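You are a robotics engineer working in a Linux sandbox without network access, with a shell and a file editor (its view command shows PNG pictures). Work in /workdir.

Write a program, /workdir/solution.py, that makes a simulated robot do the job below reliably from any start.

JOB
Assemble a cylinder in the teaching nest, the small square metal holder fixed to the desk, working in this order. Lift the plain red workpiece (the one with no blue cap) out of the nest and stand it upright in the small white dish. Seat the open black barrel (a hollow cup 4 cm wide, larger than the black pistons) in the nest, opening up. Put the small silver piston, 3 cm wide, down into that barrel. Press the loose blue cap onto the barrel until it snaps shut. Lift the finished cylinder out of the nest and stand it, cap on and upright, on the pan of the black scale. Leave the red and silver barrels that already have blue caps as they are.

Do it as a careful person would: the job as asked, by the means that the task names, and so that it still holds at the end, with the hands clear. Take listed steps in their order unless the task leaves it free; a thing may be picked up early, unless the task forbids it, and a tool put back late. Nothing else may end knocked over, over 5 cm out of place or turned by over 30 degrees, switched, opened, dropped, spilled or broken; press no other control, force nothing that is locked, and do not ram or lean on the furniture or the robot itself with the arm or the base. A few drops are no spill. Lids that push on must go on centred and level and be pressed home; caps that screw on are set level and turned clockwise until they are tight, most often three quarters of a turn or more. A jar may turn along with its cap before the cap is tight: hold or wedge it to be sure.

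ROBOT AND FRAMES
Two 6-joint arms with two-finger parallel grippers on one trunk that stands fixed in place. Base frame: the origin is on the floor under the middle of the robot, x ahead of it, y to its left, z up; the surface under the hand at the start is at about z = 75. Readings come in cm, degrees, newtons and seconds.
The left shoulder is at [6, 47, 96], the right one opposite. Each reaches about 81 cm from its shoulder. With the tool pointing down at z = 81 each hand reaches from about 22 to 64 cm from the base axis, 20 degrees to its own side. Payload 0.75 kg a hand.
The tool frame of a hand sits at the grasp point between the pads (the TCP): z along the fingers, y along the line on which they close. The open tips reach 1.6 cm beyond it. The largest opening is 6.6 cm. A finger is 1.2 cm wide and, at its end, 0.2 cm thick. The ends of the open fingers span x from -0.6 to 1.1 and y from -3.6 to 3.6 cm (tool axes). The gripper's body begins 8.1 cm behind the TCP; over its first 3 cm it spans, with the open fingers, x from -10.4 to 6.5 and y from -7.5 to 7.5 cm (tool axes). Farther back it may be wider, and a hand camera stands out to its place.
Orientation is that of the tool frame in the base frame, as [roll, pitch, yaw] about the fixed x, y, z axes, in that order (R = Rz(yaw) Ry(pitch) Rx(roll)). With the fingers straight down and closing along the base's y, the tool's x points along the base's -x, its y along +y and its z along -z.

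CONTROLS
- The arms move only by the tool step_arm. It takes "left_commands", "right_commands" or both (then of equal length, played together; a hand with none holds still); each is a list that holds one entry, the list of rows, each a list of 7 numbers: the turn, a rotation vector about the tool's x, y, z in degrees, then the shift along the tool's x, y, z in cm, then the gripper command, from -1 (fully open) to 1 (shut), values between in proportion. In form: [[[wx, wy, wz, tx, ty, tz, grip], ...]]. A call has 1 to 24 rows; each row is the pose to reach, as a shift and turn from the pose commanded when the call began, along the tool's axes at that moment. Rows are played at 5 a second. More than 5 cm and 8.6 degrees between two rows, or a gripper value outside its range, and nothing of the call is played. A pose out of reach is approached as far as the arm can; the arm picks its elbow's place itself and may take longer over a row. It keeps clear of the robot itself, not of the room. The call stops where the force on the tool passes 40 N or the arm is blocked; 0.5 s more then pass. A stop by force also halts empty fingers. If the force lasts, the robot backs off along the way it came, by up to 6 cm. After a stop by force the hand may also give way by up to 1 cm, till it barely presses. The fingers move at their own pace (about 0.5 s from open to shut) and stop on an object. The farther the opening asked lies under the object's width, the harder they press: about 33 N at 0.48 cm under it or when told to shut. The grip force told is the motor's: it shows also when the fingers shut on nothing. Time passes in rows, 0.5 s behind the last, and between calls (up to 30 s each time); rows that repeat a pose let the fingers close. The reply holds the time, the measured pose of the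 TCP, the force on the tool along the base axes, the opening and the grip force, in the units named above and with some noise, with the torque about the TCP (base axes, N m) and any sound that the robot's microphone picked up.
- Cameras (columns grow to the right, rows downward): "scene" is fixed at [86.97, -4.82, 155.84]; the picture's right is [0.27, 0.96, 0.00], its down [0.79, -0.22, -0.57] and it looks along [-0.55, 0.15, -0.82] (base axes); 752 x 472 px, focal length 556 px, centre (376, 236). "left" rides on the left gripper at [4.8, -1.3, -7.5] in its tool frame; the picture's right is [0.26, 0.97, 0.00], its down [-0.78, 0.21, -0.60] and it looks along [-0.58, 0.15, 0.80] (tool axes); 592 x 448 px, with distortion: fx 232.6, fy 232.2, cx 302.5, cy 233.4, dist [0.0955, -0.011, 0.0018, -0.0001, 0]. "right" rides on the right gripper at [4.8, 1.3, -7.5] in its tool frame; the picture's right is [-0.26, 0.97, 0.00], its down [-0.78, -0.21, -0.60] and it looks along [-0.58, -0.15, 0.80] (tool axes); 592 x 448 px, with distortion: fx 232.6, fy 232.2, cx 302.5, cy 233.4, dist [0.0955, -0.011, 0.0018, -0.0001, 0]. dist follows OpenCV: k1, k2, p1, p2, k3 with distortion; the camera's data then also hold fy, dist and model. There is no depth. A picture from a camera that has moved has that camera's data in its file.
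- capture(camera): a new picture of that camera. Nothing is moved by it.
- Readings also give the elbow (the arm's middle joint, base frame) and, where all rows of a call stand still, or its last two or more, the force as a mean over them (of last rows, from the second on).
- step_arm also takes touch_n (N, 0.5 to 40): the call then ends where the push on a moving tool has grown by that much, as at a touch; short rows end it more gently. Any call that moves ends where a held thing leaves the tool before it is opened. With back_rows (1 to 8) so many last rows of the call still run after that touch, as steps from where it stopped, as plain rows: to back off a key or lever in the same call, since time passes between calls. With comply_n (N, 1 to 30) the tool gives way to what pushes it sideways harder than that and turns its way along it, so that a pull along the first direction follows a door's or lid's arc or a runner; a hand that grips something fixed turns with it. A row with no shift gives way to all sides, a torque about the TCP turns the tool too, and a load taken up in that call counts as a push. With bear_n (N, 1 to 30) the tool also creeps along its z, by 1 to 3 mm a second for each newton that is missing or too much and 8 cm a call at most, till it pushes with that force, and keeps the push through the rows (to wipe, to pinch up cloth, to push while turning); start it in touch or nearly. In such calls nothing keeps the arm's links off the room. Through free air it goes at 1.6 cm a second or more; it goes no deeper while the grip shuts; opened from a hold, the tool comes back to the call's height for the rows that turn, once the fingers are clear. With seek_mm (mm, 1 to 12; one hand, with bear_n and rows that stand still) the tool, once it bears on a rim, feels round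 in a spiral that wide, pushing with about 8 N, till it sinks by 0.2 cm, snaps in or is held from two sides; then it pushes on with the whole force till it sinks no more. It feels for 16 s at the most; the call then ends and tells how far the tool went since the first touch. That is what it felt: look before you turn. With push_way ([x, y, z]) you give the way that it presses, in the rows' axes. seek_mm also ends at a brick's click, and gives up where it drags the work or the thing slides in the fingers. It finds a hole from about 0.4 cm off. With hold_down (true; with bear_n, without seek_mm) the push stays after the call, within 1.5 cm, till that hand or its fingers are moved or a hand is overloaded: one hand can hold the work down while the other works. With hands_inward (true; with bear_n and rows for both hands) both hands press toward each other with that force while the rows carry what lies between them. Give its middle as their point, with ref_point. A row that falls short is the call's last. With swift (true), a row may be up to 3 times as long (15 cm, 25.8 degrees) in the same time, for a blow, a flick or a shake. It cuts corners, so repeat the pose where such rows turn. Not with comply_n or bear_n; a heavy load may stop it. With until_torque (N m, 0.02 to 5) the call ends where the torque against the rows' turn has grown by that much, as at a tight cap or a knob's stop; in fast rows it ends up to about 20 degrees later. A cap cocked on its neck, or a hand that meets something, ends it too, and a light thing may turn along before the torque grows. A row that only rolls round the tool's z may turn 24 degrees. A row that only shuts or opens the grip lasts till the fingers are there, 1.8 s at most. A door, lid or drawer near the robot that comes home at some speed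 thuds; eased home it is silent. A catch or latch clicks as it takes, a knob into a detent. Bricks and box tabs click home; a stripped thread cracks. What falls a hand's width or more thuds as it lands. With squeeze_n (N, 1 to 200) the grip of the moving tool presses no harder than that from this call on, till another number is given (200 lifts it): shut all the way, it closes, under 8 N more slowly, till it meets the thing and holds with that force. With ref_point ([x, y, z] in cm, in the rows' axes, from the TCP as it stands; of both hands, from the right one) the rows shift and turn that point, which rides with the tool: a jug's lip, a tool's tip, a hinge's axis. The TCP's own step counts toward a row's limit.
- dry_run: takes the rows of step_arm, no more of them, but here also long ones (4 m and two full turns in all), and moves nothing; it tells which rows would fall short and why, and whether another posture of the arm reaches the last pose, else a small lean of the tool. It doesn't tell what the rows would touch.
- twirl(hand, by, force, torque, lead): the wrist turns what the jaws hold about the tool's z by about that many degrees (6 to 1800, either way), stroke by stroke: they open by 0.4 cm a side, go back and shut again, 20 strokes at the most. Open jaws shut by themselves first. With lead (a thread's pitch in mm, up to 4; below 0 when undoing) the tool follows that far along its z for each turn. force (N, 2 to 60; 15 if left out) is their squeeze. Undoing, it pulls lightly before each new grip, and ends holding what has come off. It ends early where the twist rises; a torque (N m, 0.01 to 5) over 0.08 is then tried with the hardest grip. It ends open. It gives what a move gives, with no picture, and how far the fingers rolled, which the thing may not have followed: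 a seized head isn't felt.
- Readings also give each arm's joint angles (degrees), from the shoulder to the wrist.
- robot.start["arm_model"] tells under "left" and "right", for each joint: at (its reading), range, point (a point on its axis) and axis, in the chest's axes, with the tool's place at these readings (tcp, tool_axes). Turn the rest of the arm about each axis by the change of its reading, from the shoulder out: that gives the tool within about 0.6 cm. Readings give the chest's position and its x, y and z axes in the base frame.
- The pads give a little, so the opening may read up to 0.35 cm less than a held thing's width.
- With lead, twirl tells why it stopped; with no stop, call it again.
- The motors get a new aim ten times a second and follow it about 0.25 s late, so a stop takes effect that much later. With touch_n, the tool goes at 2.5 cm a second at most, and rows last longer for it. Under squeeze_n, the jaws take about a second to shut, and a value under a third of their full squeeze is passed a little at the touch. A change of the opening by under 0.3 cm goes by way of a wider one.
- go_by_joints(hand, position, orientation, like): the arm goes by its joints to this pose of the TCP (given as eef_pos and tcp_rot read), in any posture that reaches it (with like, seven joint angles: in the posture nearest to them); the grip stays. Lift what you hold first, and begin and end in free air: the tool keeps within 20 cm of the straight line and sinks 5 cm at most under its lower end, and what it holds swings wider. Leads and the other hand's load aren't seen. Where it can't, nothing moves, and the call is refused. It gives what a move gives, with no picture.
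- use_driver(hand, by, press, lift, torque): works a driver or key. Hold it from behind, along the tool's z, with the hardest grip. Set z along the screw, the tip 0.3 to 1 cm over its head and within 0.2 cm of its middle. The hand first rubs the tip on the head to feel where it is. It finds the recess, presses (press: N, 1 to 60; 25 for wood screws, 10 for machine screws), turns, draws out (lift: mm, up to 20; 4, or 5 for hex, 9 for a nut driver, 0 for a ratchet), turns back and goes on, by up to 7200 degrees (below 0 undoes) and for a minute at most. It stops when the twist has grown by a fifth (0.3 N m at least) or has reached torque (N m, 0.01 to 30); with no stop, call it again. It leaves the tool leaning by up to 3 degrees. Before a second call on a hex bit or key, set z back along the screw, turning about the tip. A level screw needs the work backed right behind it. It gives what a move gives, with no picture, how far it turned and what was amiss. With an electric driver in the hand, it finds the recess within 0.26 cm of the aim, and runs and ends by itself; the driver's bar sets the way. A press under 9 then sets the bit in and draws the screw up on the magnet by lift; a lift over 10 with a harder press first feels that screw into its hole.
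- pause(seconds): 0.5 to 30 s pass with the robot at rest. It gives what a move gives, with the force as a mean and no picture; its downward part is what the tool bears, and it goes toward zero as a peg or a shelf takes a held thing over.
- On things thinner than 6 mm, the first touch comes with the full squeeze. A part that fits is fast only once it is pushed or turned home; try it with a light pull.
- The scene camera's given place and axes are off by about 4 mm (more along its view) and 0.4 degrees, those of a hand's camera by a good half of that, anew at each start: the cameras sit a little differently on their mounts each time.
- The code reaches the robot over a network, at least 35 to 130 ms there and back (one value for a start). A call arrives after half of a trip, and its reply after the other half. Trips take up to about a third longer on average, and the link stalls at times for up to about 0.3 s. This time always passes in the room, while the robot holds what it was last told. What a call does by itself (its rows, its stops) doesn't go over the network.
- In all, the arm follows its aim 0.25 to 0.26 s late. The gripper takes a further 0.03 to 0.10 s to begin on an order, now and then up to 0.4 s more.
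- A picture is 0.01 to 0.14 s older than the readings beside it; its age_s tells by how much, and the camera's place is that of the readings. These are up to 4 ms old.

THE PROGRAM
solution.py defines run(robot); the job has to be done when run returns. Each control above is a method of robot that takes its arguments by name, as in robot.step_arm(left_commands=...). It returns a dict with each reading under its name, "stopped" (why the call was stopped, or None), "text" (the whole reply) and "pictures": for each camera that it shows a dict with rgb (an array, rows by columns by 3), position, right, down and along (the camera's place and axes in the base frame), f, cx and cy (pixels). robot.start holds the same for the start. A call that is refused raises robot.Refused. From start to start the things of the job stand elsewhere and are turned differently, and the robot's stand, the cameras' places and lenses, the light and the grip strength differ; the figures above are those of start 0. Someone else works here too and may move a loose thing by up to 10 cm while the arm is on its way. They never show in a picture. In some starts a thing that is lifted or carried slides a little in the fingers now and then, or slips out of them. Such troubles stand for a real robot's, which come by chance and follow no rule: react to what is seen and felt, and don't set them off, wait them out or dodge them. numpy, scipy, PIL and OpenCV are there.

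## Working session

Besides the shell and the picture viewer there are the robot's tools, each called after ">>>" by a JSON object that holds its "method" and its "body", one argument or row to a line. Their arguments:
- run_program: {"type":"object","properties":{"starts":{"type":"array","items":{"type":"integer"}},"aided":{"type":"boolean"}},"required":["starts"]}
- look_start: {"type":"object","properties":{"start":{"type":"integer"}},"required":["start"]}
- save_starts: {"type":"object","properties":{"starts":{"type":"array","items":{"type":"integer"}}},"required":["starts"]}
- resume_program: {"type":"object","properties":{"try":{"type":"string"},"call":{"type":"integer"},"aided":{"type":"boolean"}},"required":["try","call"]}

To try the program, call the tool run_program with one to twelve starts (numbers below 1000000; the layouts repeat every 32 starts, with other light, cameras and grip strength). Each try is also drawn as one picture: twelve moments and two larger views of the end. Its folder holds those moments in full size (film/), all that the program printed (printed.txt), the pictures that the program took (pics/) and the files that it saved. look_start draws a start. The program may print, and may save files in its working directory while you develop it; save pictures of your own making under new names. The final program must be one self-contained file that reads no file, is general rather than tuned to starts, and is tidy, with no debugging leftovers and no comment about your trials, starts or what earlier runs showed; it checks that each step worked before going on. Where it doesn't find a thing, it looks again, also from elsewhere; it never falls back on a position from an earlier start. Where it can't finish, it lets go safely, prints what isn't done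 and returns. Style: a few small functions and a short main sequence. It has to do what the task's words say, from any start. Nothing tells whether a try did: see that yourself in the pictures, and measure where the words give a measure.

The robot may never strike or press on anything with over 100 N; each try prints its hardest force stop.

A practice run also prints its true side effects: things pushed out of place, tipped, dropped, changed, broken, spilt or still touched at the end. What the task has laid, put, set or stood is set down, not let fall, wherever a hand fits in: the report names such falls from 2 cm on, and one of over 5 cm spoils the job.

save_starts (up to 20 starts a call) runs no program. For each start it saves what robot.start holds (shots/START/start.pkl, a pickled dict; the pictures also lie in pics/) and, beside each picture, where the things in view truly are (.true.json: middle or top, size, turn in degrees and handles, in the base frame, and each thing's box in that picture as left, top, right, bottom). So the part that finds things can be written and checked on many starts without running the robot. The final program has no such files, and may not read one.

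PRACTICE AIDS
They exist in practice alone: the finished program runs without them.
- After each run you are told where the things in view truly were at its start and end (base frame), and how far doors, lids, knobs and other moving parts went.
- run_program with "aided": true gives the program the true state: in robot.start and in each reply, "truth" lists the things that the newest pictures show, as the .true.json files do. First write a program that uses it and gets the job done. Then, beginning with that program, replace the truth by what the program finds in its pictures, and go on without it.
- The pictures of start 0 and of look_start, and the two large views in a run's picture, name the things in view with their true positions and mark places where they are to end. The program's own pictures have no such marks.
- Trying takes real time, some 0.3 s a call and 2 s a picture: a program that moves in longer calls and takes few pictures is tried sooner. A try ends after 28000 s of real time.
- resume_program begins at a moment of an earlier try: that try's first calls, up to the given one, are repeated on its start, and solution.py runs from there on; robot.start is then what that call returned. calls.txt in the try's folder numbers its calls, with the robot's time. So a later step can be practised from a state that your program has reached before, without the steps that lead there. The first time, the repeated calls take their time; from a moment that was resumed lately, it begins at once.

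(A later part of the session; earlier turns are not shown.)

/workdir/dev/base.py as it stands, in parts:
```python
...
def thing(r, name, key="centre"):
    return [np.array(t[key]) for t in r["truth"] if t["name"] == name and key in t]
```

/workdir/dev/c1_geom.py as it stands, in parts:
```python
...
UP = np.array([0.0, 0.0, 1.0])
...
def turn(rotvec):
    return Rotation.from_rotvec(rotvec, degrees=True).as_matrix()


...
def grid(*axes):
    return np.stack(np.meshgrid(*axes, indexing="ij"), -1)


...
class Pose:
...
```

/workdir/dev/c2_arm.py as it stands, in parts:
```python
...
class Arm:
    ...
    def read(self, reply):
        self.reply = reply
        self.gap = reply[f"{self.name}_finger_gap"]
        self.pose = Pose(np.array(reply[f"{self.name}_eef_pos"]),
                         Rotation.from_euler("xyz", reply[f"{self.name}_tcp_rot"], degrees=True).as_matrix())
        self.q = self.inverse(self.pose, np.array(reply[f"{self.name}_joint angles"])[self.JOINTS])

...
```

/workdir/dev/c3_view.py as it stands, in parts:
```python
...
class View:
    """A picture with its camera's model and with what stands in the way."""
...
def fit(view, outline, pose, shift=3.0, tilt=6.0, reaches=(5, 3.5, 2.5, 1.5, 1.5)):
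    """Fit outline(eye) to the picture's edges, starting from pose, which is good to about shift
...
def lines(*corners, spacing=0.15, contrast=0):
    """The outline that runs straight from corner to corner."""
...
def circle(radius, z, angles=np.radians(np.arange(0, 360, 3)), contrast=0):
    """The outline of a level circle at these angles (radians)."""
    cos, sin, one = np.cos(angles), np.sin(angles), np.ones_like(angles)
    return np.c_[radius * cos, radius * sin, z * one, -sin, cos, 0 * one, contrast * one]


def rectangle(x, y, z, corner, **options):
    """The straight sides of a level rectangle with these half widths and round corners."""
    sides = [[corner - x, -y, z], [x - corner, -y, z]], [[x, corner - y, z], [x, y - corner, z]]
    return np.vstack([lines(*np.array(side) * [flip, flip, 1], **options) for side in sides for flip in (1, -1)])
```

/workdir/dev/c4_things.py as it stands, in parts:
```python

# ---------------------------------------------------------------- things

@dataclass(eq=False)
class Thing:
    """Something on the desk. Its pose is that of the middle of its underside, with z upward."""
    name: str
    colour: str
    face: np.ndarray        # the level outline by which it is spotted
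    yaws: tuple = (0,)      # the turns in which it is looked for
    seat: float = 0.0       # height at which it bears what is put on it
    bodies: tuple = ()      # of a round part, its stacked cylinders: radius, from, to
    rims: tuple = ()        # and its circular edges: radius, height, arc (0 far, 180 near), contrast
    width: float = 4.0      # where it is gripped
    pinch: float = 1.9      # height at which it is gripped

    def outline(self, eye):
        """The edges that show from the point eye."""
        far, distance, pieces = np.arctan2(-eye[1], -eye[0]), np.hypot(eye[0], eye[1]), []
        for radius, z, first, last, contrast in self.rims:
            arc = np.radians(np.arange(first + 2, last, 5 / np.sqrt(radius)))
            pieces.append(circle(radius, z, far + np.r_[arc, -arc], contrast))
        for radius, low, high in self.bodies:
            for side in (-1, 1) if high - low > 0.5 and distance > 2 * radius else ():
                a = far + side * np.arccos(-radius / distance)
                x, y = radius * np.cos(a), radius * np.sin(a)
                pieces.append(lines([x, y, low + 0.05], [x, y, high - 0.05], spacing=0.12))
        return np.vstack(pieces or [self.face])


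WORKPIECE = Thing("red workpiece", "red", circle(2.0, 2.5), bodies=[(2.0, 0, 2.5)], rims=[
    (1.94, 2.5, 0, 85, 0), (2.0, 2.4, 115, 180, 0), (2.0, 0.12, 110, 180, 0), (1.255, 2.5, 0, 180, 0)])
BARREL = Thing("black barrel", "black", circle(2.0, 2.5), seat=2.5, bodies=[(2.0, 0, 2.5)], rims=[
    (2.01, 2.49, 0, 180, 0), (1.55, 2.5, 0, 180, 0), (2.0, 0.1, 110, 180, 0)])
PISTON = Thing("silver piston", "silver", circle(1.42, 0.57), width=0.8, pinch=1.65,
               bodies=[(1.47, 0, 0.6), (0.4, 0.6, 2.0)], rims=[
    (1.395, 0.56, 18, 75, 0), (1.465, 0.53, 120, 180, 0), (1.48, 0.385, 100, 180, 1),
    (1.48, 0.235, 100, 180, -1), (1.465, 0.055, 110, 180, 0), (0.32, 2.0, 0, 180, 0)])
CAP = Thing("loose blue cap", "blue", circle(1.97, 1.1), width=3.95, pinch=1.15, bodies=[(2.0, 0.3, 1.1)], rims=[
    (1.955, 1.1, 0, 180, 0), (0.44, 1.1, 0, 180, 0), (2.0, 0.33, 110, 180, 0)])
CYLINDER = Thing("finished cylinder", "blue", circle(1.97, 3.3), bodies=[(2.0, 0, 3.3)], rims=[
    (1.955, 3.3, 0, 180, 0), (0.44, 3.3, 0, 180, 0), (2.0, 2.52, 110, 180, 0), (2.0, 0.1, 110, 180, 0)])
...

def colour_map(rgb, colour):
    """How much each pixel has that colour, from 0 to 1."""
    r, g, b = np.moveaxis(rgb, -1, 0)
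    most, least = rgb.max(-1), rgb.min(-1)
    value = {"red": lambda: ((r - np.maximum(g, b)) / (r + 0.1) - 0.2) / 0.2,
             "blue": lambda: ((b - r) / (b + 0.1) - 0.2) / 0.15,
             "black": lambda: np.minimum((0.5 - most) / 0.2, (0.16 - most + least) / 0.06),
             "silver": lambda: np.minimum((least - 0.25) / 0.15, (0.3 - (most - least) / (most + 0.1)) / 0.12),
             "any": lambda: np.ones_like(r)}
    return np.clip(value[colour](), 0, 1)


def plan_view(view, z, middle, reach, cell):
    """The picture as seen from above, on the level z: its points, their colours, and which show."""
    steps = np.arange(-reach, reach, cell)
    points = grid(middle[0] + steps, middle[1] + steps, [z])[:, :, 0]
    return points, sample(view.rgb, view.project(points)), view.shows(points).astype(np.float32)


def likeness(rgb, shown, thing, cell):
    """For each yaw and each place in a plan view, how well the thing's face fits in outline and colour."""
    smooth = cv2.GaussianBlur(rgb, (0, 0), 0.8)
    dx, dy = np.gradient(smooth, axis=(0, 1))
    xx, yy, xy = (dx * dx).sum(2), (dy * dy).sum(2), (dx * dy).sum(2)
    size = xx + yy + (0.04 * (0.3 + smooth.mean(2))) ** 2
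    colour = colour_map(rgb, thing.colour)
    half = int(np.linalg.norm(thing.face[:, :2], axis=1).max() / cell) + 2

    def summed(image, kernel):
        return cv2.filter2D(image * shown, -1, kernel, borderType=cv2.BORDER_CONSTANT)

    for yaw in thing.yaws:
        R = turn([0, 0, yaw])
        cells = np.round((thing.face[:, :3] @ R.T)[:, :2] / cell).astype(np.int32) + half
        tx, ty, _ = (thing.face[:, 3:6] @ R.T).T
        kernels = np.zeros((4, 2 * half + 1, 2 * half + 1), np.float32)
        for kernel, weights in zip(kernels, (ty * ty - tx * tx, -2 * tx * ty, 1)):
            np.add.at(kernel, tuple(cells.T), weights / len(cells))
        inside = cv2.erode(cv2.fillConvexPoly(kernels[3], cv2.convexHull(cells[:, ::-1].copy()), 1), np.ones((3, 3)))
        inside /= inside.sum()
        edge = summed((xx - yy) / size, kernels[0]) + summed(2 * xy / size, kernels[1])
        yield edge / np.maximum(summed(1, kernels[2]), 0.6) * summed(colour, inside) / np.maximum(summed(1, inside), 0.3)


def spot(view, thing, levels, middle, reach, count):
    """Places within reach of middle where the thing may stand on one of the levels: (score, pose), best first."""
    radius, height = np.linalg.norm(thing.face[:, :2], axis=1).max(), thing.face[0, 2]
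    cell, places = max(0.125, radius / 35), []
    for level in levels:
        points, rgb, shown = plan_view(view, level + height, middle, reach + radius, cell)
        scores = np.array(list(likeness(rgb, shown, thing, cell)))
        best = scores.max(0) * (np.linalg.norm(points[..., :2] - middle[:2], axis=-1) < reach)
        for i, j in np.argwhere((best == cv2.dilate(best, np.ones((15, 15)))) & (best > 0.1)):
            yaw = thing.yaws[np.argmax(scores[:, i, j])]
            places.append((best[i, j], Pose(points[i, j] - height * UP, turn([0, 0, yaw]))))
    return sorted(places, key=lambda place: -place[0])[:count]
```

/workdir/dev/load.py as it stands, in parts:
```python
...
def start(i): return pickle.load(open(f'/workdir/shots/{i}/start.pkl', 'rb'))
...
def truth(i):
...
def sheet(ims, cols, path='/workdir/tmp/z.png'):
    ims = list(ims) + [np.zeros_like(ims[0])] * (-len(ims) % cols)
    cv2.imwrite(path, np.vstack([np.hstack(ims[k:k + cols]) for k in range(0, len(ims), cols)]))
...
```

```bash
cd /workdir && python3 - <<'E'
import re
s=open('dev/c4_things.py').read()
head,tail=s.split('def colour_map')
head='''

# ---------------------------------------------------------------- things

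@dataclass(eq=False)
class Thing:
    """Something on the desk. Its pose is that of the middle of its underside, with z upward."""
    name: str
    colour: str
    face: np.ndarray            # the level outline by which it is spotted
    yaws: tuple = (0,)          # the turns in which it is looked for
    seat: tuple = (0, 0, 0)     # where it bears what is put on it

    def outline(self, eye):
        """The edges that show from the point eye."""
        return self.face


@dataclass(eq=False)
class Part(Thing):
    """A round part."""
    bodies: tuple = ()          # its stacked cylinders: radius, from, to
    rims: tuple = ()            # its circular edges: radius, height, arc (0 far, 180 near), contrast
    width: float = 4.0          # where it is gripped
    pinch: float = 2.0          # height at which it is gripped

    def outline(self, eye):
        far, distance, pieces = np.arctan2(-eye[1], -eye[0]), np.hypot(eye[0], eye[1]), []
        for radius, z, first, last, contrast in self.rims:
            arc = np.radians(np.arange(first + 2, last, 5 / np.sqrt(radius)))
            pieces.append(circle(radius, z, far + np.r_[arc, -arc], contrast))
        for radius, low, high in self.bodies:
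            for side in (-1, 1) if high - low > 0.5 and distance > 2 * radius else ():
                a = far + side * np.arccos(-radius / distance)
                x, y = radius * np.cos(a), radius * np.sin(a)
                pieces.append(lines([x, y, low + 0.05], [x, y, high - 0.05], spacing=0.12))
        return np.vstack(pieces)


@dataclass(eq=False)
class Fixture(Thing):
    """A thing made of boxes, each given by its lowest and highest corner."""
    boxes: tuple = ()

    @cached_property
    def edges(self):
        return np.vstack([lines(corners[a], corners[a | b], spacing=0.2)
                          for corners in (grid(*np.transpose(box)).reshape(8, 3) for box in self.boxes)
                          for a in range(8) for b in (1, 2, 4) if not a & b])

    def outline(self, eye):
        inner = np.array(self.boxes) + [[0.02], [-0.02]]
        crossings = (inner[:, :, None] - self.edges[:, :3]) / (eye - self.edges[:, :3] + 1e-9)
        return self.edges[~(crossings.max(1).min(2) > crossings.min(1).max(2).clip(0)).any(0)]


WORKPIECE = Part("red workpiece", "red", circle(2.0, 2.5), bodies=[(2.0, 0, 2.5)], rims=[
    (1.94, 2.5, 0, 85, 0), (2.0, 2.4, 115, 180, 0), (2.0, 0.12, 110, 180, 0), (1.255, 2.5, 0, 180, 0)])
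BARREL = Part("black barrel", "black", circle(2.0, 2.5), seat=(0, 0, 2.5), bodies=[(2.0, 0, 2.5)], rims=[
    (2.01, 2.49, 0, 180, 0), (1.55, 2.5, 0, 180, 0), (2.0, 0.1, 110, 180, 0)])
PISTON = Part("silver piston", "silver", circle(1.42, 0.57), width=0.8, pinch=1.65,
              bodies=[(1.47, 0, 0.6), (0.4, 0.6, 2.0)], rims=[
    (1.395, 0.56, 18, 75, 0), (1.465, 0.53, 120, 180, 0), (1.48, 0.385, 100, 180, 1),
    (1.48, 0.235, 100, 180, -1), (1.465, 0.055, 110, 180, 0), (0.32, 2.0, 0, 180, 0)])
CAP = Part("loose blue cap", "blue", circle(1.97, 1.1), width=3.95, pinch=1.15, bodies=[(2.0, 0.3, 1.1)], rims=[
    (1.955, 1.1, 0, 180, 0), (0.44, 1.1, 0, 180, 0), (2.0, 0.33, 110, 180, 0)])
CYLINDER = Part("finished cylinder", "blue", circle(1.97, 3.3), bodies=[(2.0, 0, 3.3)], rims=[
    (1.955, 3.3, 0, 180, 0), (0.44, 3.3, 0, 180, 0), (2.0, 2.52, 110, 180, 0), (2.0, 0.1, 110, 180, 0)])
DISH = Thing("white dish", "white",
             np.vstack([rectangle(3.2, 3.2, 1.0, 0.5, contrast=-1), rectangle(3.46, 3.46, 1.0, 0.7)]),
             yaws=range(0, 90, 6), seat=(0, 0, 0.4))
SCALE = Thing("scale", "black", rectangle(11, 8.5, 1.8, 2.0, spacing=0.4, contrast=1),
              yaws=range(0, 180, 4), seat=(0, 0, 1.8))
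NEST = Fixture("nest", "any",
               np.vstack([lines([-2.6, -y, 4.93], [y - 0.3, -y, 4.93], [y - 0.3, y, 4.93], [-2.6, y, 4.93]) for y in (2.6, 3.0)]),
               yaws=range(0, 360, 6), seat=(-0.2, 0, 3.8), boxes=[
    [(-3.0, -3.92, 0), (3.0, 3.92, 0.18)], [(-2.72, -3, 3), (2.72, 3, 3.8)], [(2.3, -3, 3.8), (2.72, 3, 4.93)],
    [(-2.66, -3, 3.8), (2.3, -2.6, 4.93)], [(-2.66, 2.6, 3.8), (2.3, 3, 4.93)]])


'''
tail='def colour_map'+tail
tail=tail.replace('''             "any":''','''             "white": lambda: (least - 0.35) / 0.5,
             "any":''')
tail=tail.replace("summed(colour, inside) / np.maximum(summed(1, inside), 0.3)","summed(colour, inside) / np.maximum(summed(1, inside), 0.3)")
open('dev/c4_things.py','w').write(head+tail)
E
cat > tmp/f2.py <<'E'
exec(open('dev/load.py').read())
M=np.array([50.,-2,75])
for i in map(int,sys.argv[1:]):
    v=View(start(i)['pictures']['scene']); t=truth(i); out=f'{i:2d}'
    for th,name,lv in ((DISH,'white weighing dish',75),(SCALE,'parts scale',75)):
        t0=time.time(); c=spot(v,th,[lv],M,38,5)
        f=[(s,)+fit(v,th.outline,p,[1,1,.3],[1,1,5],(2.5,1.5,1.5)) for s,p in c]
        ok=[np.linalg.norm(p.p[:2]-t[name]['centre'][:2]) for s,p,sh in f]
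        good=[(s,sh,d) for (s,p,sh),d in zip(f,ok) if d<2.5] or [(0,0,9)]
        bad=max([(s*sh,s,sh,d) for (s,p,sh),d in zip(f,ok) if d>=2.5] or [(0,0,0,0)])
        out+=f' | {th.name[-6:]} {good[0][0]:.2f}/{good[0][1]:.2f} d{good[0][2]:.1f} x{bad[1]:.2f}/{bad[2]:.2f} d{bad[3]:.0f}'
    c=spot(v,CAP,[75],M,38,3); out+=' | '
    for s,p in c:
        p1,s1=fit(v,CAP.outline,p,[1,1,.3],[1,1,5],(2.5,1.5,1.5))
        eye=v.pose.p; top=p1.p+1.1*UP; q=eye+(top-eye)*(78.3-eye[2])/(top[2]-eye[2])
        p2,s2=fit(v,CYLINDER.outline,Pose(q-3.3*UP),[1,1,.3],[1,1,5],(2.5,1.5,1.5))
        d=np.linalg.norm(p1.p[:2]-t['blue barrel cap']['centre'][:2])
        out+=f" {'*' if d<2.5 else ''}{s:.2f}/{s1:.2f}/{s2:.2f}"
    print(out)
E
python3 tmp/f2.py $(seq 0 19)
```

```text
 0 | e dish 0.73/0.65 d1.0 x0.34/0.38 d19 | scale 0.93/0.87 d0.9 x0.00/0.00 d0 |  0.94/0.83/0.89 0.92/0.77/0.87 *0.92/0.91/0.79
 1 | e dish 0.68/0.71 d0.7 x0.37/0.39 d27 | scale 0.91/0.71 d0.4 x0.20/0.86 d22 |  *0.89/0.91/0.67 0.87/0.86/0.83 0.76/0.83/0.92
 2 | e dish 0.57/0.63 d1.7 x0.37/0.34 d24 | scale 0.87/0.65 d1.5 x0.49/0.51 d20 |  0.92/0.68/0.83 0.91/0.80/0.90 *0.88/0.84/0.80
 3 | e dish 0.53/0.62 d0.4 x0.41/0.34 d36 | scale 0.92/0.84 d1.1 x0.66/0.69 d25 |  0.88/0.86/0.85 *0.88/0.93/0.64 0.83/0.85/0.91
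 4 | e dish 0.70/0.65 d1.1 x0.40/0.49 d40 | scale 0.00/0.00 d9.0 x0.70/0.42 d5 |  *0.92/0.94/0.63 0.90/0.88/0.92 0.85/0.86/0.92
 5 | e dish 0.68/0.68 d0.3 x0.40/0.39 d25 | scale 0.82/0.96 d0.7 x0.27/0.34 d50 |  *0.92/0.91/0.68 0.92/0.82/0.90 0.92/0.84/0.82
 6 | e dish 0.55/0.64 d0.9 x0.39/0.42 d25 | scale 0.51/0.89 d0.2 x0.58/0.72 d31 |  *0.90/0.93/0.74 0.86/0.86/0.89 0.83/0.79/0.84
 7 | e dish 0.60/0.71 d0.3 x0.35/0.48 d57 | scale 0.93/0.86 d0.9 x0.17/0.28 d22 |  *0.93/0.95/0.78 0.92/0.82/0.91 0.92/0.84/0.94
 8 | e dish 0.65/0.65 d0.7 x0.33/0.38 d23 | scale 0.91/0.96 d0.1 x0.74/0.74 d4 |  0.93/0.88/0.91 *0.93/0.95/0.70 0.92/0.85/0.91
 9 | e dish 0.65/0.63 d0.9 x0.33/0.50 d54 | scale 0.91/0.71 d0.8 x0.18/0.20 d18 |  *0.92/0.93/0.71 0.90/0.88/0.91 0.89/0.86/0.90
10 | e dish 0.75/0.61 d1.3 x0.34/0.50 d33 | scale 0.91/0.77 d0.6 x0.58/0.76 d22 |  0.89/0.91/0.91 *0.89/0.93/0.71 0.85/0.86/0.92
11 | e dish 0.74/0.68 d0.4 x0.39/0.61 d45 | scale 0.89/0.82 d1.7 x0.32/0.52 d7 |  0.94/0.82/0.89 0.94/0.89/0.87 *0.90/0.94/0.72
12 | e dish 0.45/0.51 d0.7 x0.45/0.45 d62 | scale 0.81/0.63 d0.4 x0.23/0.37 d18 |  0.93/0.88/0.85 *0.92/0.89/0.61 0.89/0.85/0.90
13 | e dish 0.50/0.70 d0.7 x0.36/0.41 d26 | scale 0.83/0.82 d0.8 x0.26/0.34 d51 |  0.94/0.86/0.91 0.93/0.92/0.92 *0.93/0.94/0.73
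14 | e dish 0.66/0.69 d1.2 x0.36/0.40 d25 | scale 0.91/0.52 d0.7 x0.71/0.65 d4 |  0.93/0.78/0.87 *0.93/0.93/0.74 0.93/0.88/0.90
15 | e dish 0.71/0.72 d0.2 x0.30/0.62 d61 | scale 0.85/0.83 d1.3 x0.63/0.70 d4 |  0.93/0.87/0.91 0.93/0.86/0.93 *0.92/0.93/0.73
16 | e dish 0.62/0.63 d1.0 x0.34/0.37 d8 | scale 0.82/0.54 d0.7 x0.21/0.40 d29 |  0.92/0.88/0.86 *0.91/0.91/0.74 0.91/0.86/0.93
17 | e dish 0.62/0.68 d0.8 x0.38/0.32 d20 | scale 0.87/0.93 d0.9 x0.13/0.43 d33 |  0.93/0.82/0.89 *0.91/0.88/0.64 0.91/0.86/0.89
18 | e dish 0.71/0.67 d0.7 x0.40/0.35 d7 | scale 0.92/0.80 d0.9 x0.41/0.58 d17 |  0.94/0.76/0.83 0.93/0.89/0.87 *0.93/0.90/0.74
19 | e dish 0.60/0.69 d0.5 x0.30/0.57 d61 | scale 0.92/0.72 d0.2 x0.68/0.54 d4 |  *0.93/0.92/0.73 0.93/0.70/0.81 0.92/0.87/0.88
```

```bash
cd /workdir && cat > tmp/f3.py <<'E'
exec(open('dev/load.py').read())
ims=[]
for i in (4,6,8,14):
    v=View(start(i)['pictures']['scene']); t=truth(i); c=np.array(t['parts scale']['centre'])
    P,rgb,sh=plan_view(v,76.8,c,22,.1)
    ims.append((np.clip(rgb*200,0,255)*sh[...,None]).astype('uint8')[:,:,::-1].copy())
    for q in SCALE.face[:,:2]: cv2.circle(ims[-1],(int(220+q[1]*10),int(220+q[0]*10)),1,(0,255,0),-1)
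sheet(ims,4)
E
python3 tmp/f3.py
```

```text
(no output)
```

View /workdir/tmp/z.png

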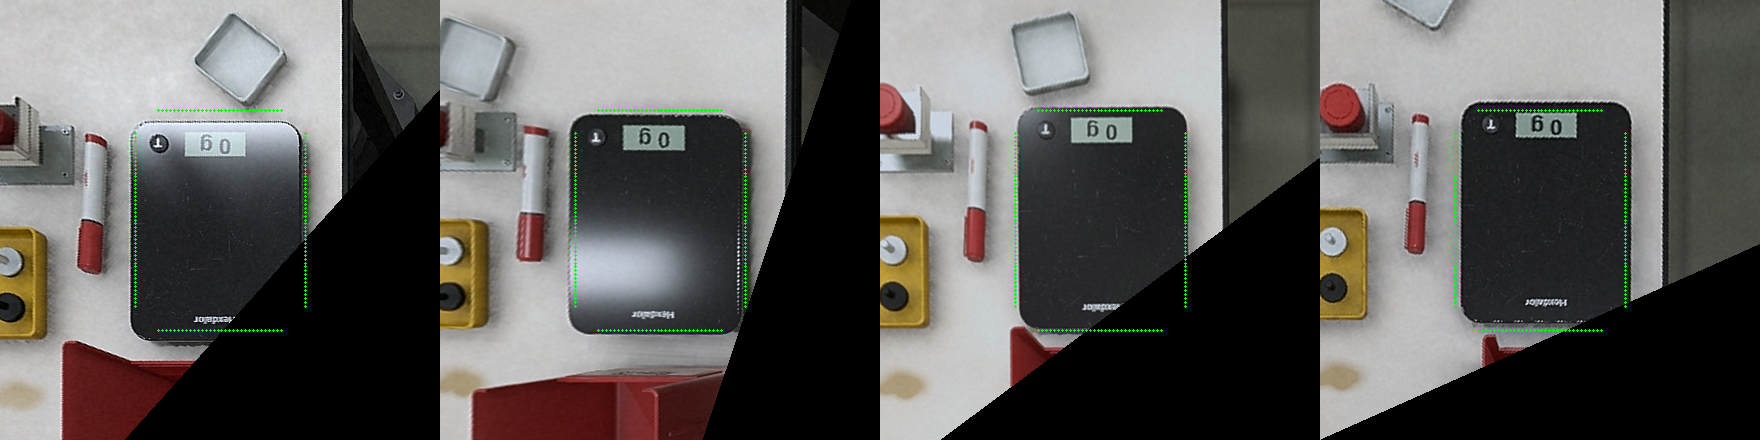

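```bash
cd /workdir && python3 - <<'E'
s=open('dev/c4_things.py').read()
a=s.index('def likeness'); b=s.index('def spot')
s=s[:a]+'''def likeness(rgb, shown, thing, cell):
    """For each yaw and each place in a plan view, how well the thing's face fits in outline and colour."""
    smooth = cv2.GaussianBlur(rgb, (0, 0), 0.8)
    dx, dy = np.gradient(smooth, axis=(0, 1))
    xx, yy, xy = (dx * dx).sum(2), (dy * dy).sum(2), (dx * dy).sum(2)
    size = xx + yy + (0.04 * (0.3 + smooth.mean(2))) ** 2
    colour, ground = colour_map(rgb, thing.colour), colour_map(rgb, thing.ground)
    half = int(np.linalg.norm(thing.face[:, :2], axis=1).max() / cell) + 6

    def mean(image, kernel, weights=1, least=0.3):
        total = cv2.filter2D(image * shown, -1, kernel * weights / kernel.sum(), borderType=cv2.BORDER_CONSTANT)
        return total / cv2.filter2D(shown, -1, kernel / kernel.sum(), borderType=cv2.BORDER_CONSTANT).clip(least)

    for yaw in thing.yaws:
        R = turn([0, 0, yaw])
        cells = np.round((thing.face[:, :3] @ R.T)[:, :2] / cell).astype(np.int32) + half
        tx, ty, _ = (thing.face[:, 3:6] @ R.T).T
        border, straight, slanted, area = np.zeros((4, 2 * half + 1, 2 * half + 1), np.float32)
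        for kernel, values in ((border, 1), (straight, ty * ty - tx * tx), (slanted, -2 * tx * ty)):
            kernel[tuple(cells.T)] = values
        cv2.fillConvexPoly(area, cv2.convexHull(cells[:, ::-1].copy()), 1)
        around = cv2.dilate(area, np.ones((11, 11))) - cv2.dilate(area, np.ones((7, 7)))
        edge = mean((xx - yy) / size, border, straight, 0.6) + mean(2 * xy / size, border, slanted, 0.6)
        yield edge * (1.25 * mean(colour, area)).clip(0, 1) * (1.25 * mean(ground, around)).clip(0, 1)


'''+s[b:]
s=s.replace('''    yaws: tuple = (0,) ''','''    ground: str = "any"         # the colour around it
    yaws: tuple = (0,) ''')
s=s.replace('yaws=range(0, 90, 6)','ground="white", yaws=range(0, 90, 6)').replace('yaws=range(0, 180, 4)','ground="white", yaws=range(0, 180, 4)')
open('dev/c4_things.py','w').write(s)
E
python3 tmp/f2.py $(seq 0 19) | cut -c1-100; python3 tmp/d1.py $(seq 0 19) | cut -c1-125
```

```text
 0 | e dish 0.80/0.65 d1.0 x0.27/0.38 d42 | scale 0.98/0.87 d0.9 x0.00/0.00 d0 |  *0.94/0.91/0.79 0.
 1 | e dish 0.76/0.71 d0.7 x0.29/0.39 d27 | scale 0.98/0.67 d0.3 x0.53/0.57 d5 |  *0.89/0.91/0.67 0.
 2 | e dish 0.69/0.63 d1.7 x0.30/0.40 d54 | scale 0.95/0.64 d1.5 x0.32/0.62 d21 |  0.92/0.68/0.83 0.
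 3 | e dish 0.62/0.62 d0.4 x0.29/0.34 d36 | scale 0.98/0.84 d1.1 x0.53/0.65 d25 |  0.88/0.86/0.85 *0
 4 | e dish 0.78/0.65 d1.1 x0.36/0.44 d54 | scale 0.00/0.00 d9.0 x0.79/0.69 d3 |  *0.92/0.94/0.63 0.
 5 | e dish 0.75/0.68 d0.3 x0.27/0.39 d25 | scale 0.77/0.88 d0.7 x0.11/0.34 d26 |  *0.92/0.91/0.68 0
 6 | e dish 0.61/0.64 d0.9 x0.34/0.42 d25 | scale 0.63/0.89 d0.2 x0.44/0.78 d26 |  *0.90/0.93/0.74 0
 7 | e dish 0.72/0.71 d0.3 x0.37/0.45 d57 | scale 0.99/0.86 d0.9 x0.23/0.13 d10 |  *0.93/0.95/0.78 0
 8 | e dish 0.73/0.65 d0.7 x0.33/0.50 d17 | scale 0.98/0.96 d0.1 x0.71/0.74 d4 |  *0.93/0.95/0.70 0.
 9 | e dish 0.81/0.63 d0.9 x0.30/0.32 d45 | scale 0.98/0.71 d0.8 x0.11/0.48 d17 |  *0.92/0.93/0.71 0
10 | e dish 0.84/0.61 d1.3 x0.28/0.47 d49 | scale 0.97/0.77 d0.6 x0.50/0.70 d22 |  *0.90/0.93/0.71 0
11 | e dish 0.82/0.68 d0.4 x0.41/0.36 d44 | scale 0.95/0.82 d1.7 x0.18/0.52 d7 |  0.93/0.89/0.87 0.9
12 | e dish 0.42/0.53 d0.7 x0.34/0.26 d32 | scale 0.87/0.58 d1.1 x0.29/0.23 d55 |  0.93/0.88/0.85 *0
13 | e dish 0.59/0.53 d1.7 x0.27/0.41 d26 | scale 0.91/0.82 d0.8 x0.21/0.35 d9 |  0.94/0.86/0.91 *0.
14 | e dish 0.76/0.69 d1.2 x0.24/0.37 d23 | scale 0.97/0.52 d0.7 x0.68/0.65 d4 |  *0.94/0.93/0.74 0.
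15 | e dish 0.81/0.72 d0.2 x0.27/0.61 d61 | scale 0.93/0.83 d1.3 x0.70/0.68 d4 |  0.94/0.87/0.91 *0.
16 | e dish 0.74/0.63 d1.0 x0.29/0.33 d56 | scale 0.90/0.54 d0.7 x0.11/0.40 d29 |  0.92/0.88/0.86 *0
17 | e dish 0.66/0.67 d0.8 x0.26/0.32 d20 | scale 0.87/0.74 d1.3 x0.00/0.00 d0 |  0.93/0.82/0.89 *0.
18 | e dish 0.77/0.67 d0.7 x0.37/0.35 d7 | scale 0.97/0.80 d0.9 x0.12/0.42 d18 |  0.94/0.76/0.83 *0.
19 | e dish 0.73/0.69 d0.5 x0.27/0.40 d64 | scale 0.98/0.58 d0.6 x0.75/0.54 d4 |  *0.94/0.92/0.73 0.
 0 | kpiece 0.90/0.75 d1.0 x0.25/0.28 | barrel 0.90/0.98 d1.1 x0.45/0.34 | piston 0.97/0.61 d1.1 x0.64/0.45 | e dish 0.80/0.6
 1 | kpiece 0.86/0.71 d0.7 x0.45/0.36 | barrel 0.72/0.76 d1.1 x0.41/0.39 | piston 0.80/0.72 d1.0 x0.66/0.44 | e dish 0.76/0.7
 2 | kpiece 0.87/0.79 d1.3 x0.33/0.35 | barrel 0.94/0.57 d0.7 x0.44/0.40 | piston 0.97/0.67 d1.3 x0.64/0.59 | e dish 0.69/0.6
 3 | kpiece 0.87/0.69 d0.4 x0.47/0.39 | barrel 0.66/0.84 d0.1 x0.64/0.46 | piston 0.83/0.71 d0.2 x0.68/0.44 | e dish 0.62/0.6
 4 | kpiece 0.91/0.66 d1.2 x0.46/0.35 | barrel 0.88/0.86 d1.5 x0.61/0.54 | piston 0.75/0.75 d1.3 x0.47/0.52 | e dish 0.78/0.6
 5 | kpiece 0.91/0.63 d0.4 x0.37/0.38 | barrel 0.78/0.90 d0.3 x0.38/0.39 | piston 0.83/0.73 d0.4 x0.63/0.52 | e dish 0.75/0.6
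 6 | kpiece 0.86/0.74 d1.0 x0.39/0.40 | barrel 0.89/0.85 d1.4 x0.46/0.42 | piston 0.81/0.75 d1.3 x0.68/0.46 | e dish 0.61/0.6
 7 | kpiece 0.93/0.83 d0.2 x0.28/0.38 | barrel 0.85/0.90 d0.3 x0.47/0.33 | piston 0.96/0.71 d0.2 x0.64/0.50 | e dish 0.72/0.7
 8 | kpiece 0.85/0.79 d0.4 x0.26/0.38 | barrel 0.86/0.92 d0.3 x0.39/0.31 | piston 0.96/0.72 d0.2 x0.68/0.43 | e dish 0.73/0.6
 9 | kpiece 0.86/0.64 d0.9 x0.45/0.43 | barrel 0.87/0.91 d1.1 x0.41/0.32 | piston 0.94/0.70 d0.9 x0.68/0.47 | e dish 0.81/0.6
10 | kpiece 0.86/0.57 d1.3 x0.39/0.44 | barrel 0.89/0.81 d1.5 x0.48/0.32 | piston 0.79/0.66 d1.4 x0.60/0.53 | e dish 0.84/0.6
11 | kpiece 0.76/0.68 d0.2 x0.32/0.27 | barrel 0.85/0.89 d0.1 x0.39/0.38 | piston 0.97/0.72 d0.2 x0.62/0.55 | e dish 0.82/0.6
12 | kpiece 0.76/0.70 d0.8 x0.28/0.33 | barrel 0.80/0.79 d0.7 x0.52/0.39 | piston 0.86/0.74 d0.8 x0.64/0.48 | e dish 0.42/0.5
13 | kpiece 0.89/0.66 d0.5 x0.35/0.42 | barrel 0.74/0.88 d0.4 x0.44/0.44 | piston 0.96/0.70 d0.3 x0.64/0.45 | e dish 0.59/0.5
14 | kpiece 0.90/0.79 d1.1 x0.24/0.52 | barrel 0.84/0.90 d1.0 x0.39/0.41 | piston 0.97/0.67 d1.0 x0.63/0.44 | e dish 0.76/0.6
15 | kpiece 0.88/0.79 d0.4 x0.40/0.41 | barrel 0.89/0.94 d0.3 x0.46/0.44 | piston 0.96/0.69 d0.2 x0.66/0.50 | e dish 0.81/0.7
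16 | kpiece 0.87/0.68 d0.9 x0.42/0.26 | barrel 0.86/0.93 d0.9 x0.47/0.39 | piston 0.95/0.70 d0.9 x0.66/0.47 | e dish 0.74/0.6
17 | kpiece 0.86/0.64 d0.5 x0.31/0.36 | barrel 0.86/0.93 d0.6 x0.38/0.34 | piston 0.86/0.74 d0.6 x0.67/0.51 | e dish 0.66/0.6
18 | kpiece 0.86/0.56 d0.7 x0.38/0.29 | barrel 0.88/0.54 d0.1 x0.40/0.47 | piston 0.98/0.62 d0.8 x0.67/0.52 | e dish 0.77/0.6
19 | kpiece 0.88/0.72 d0.5 x0.10/0.52 | barrel 0.84/0.48 d0.8 x0.46/0.40 | piston 0.97/0.58 d0.5 x0.61/0.49 | e dish 0.73/0.6
```

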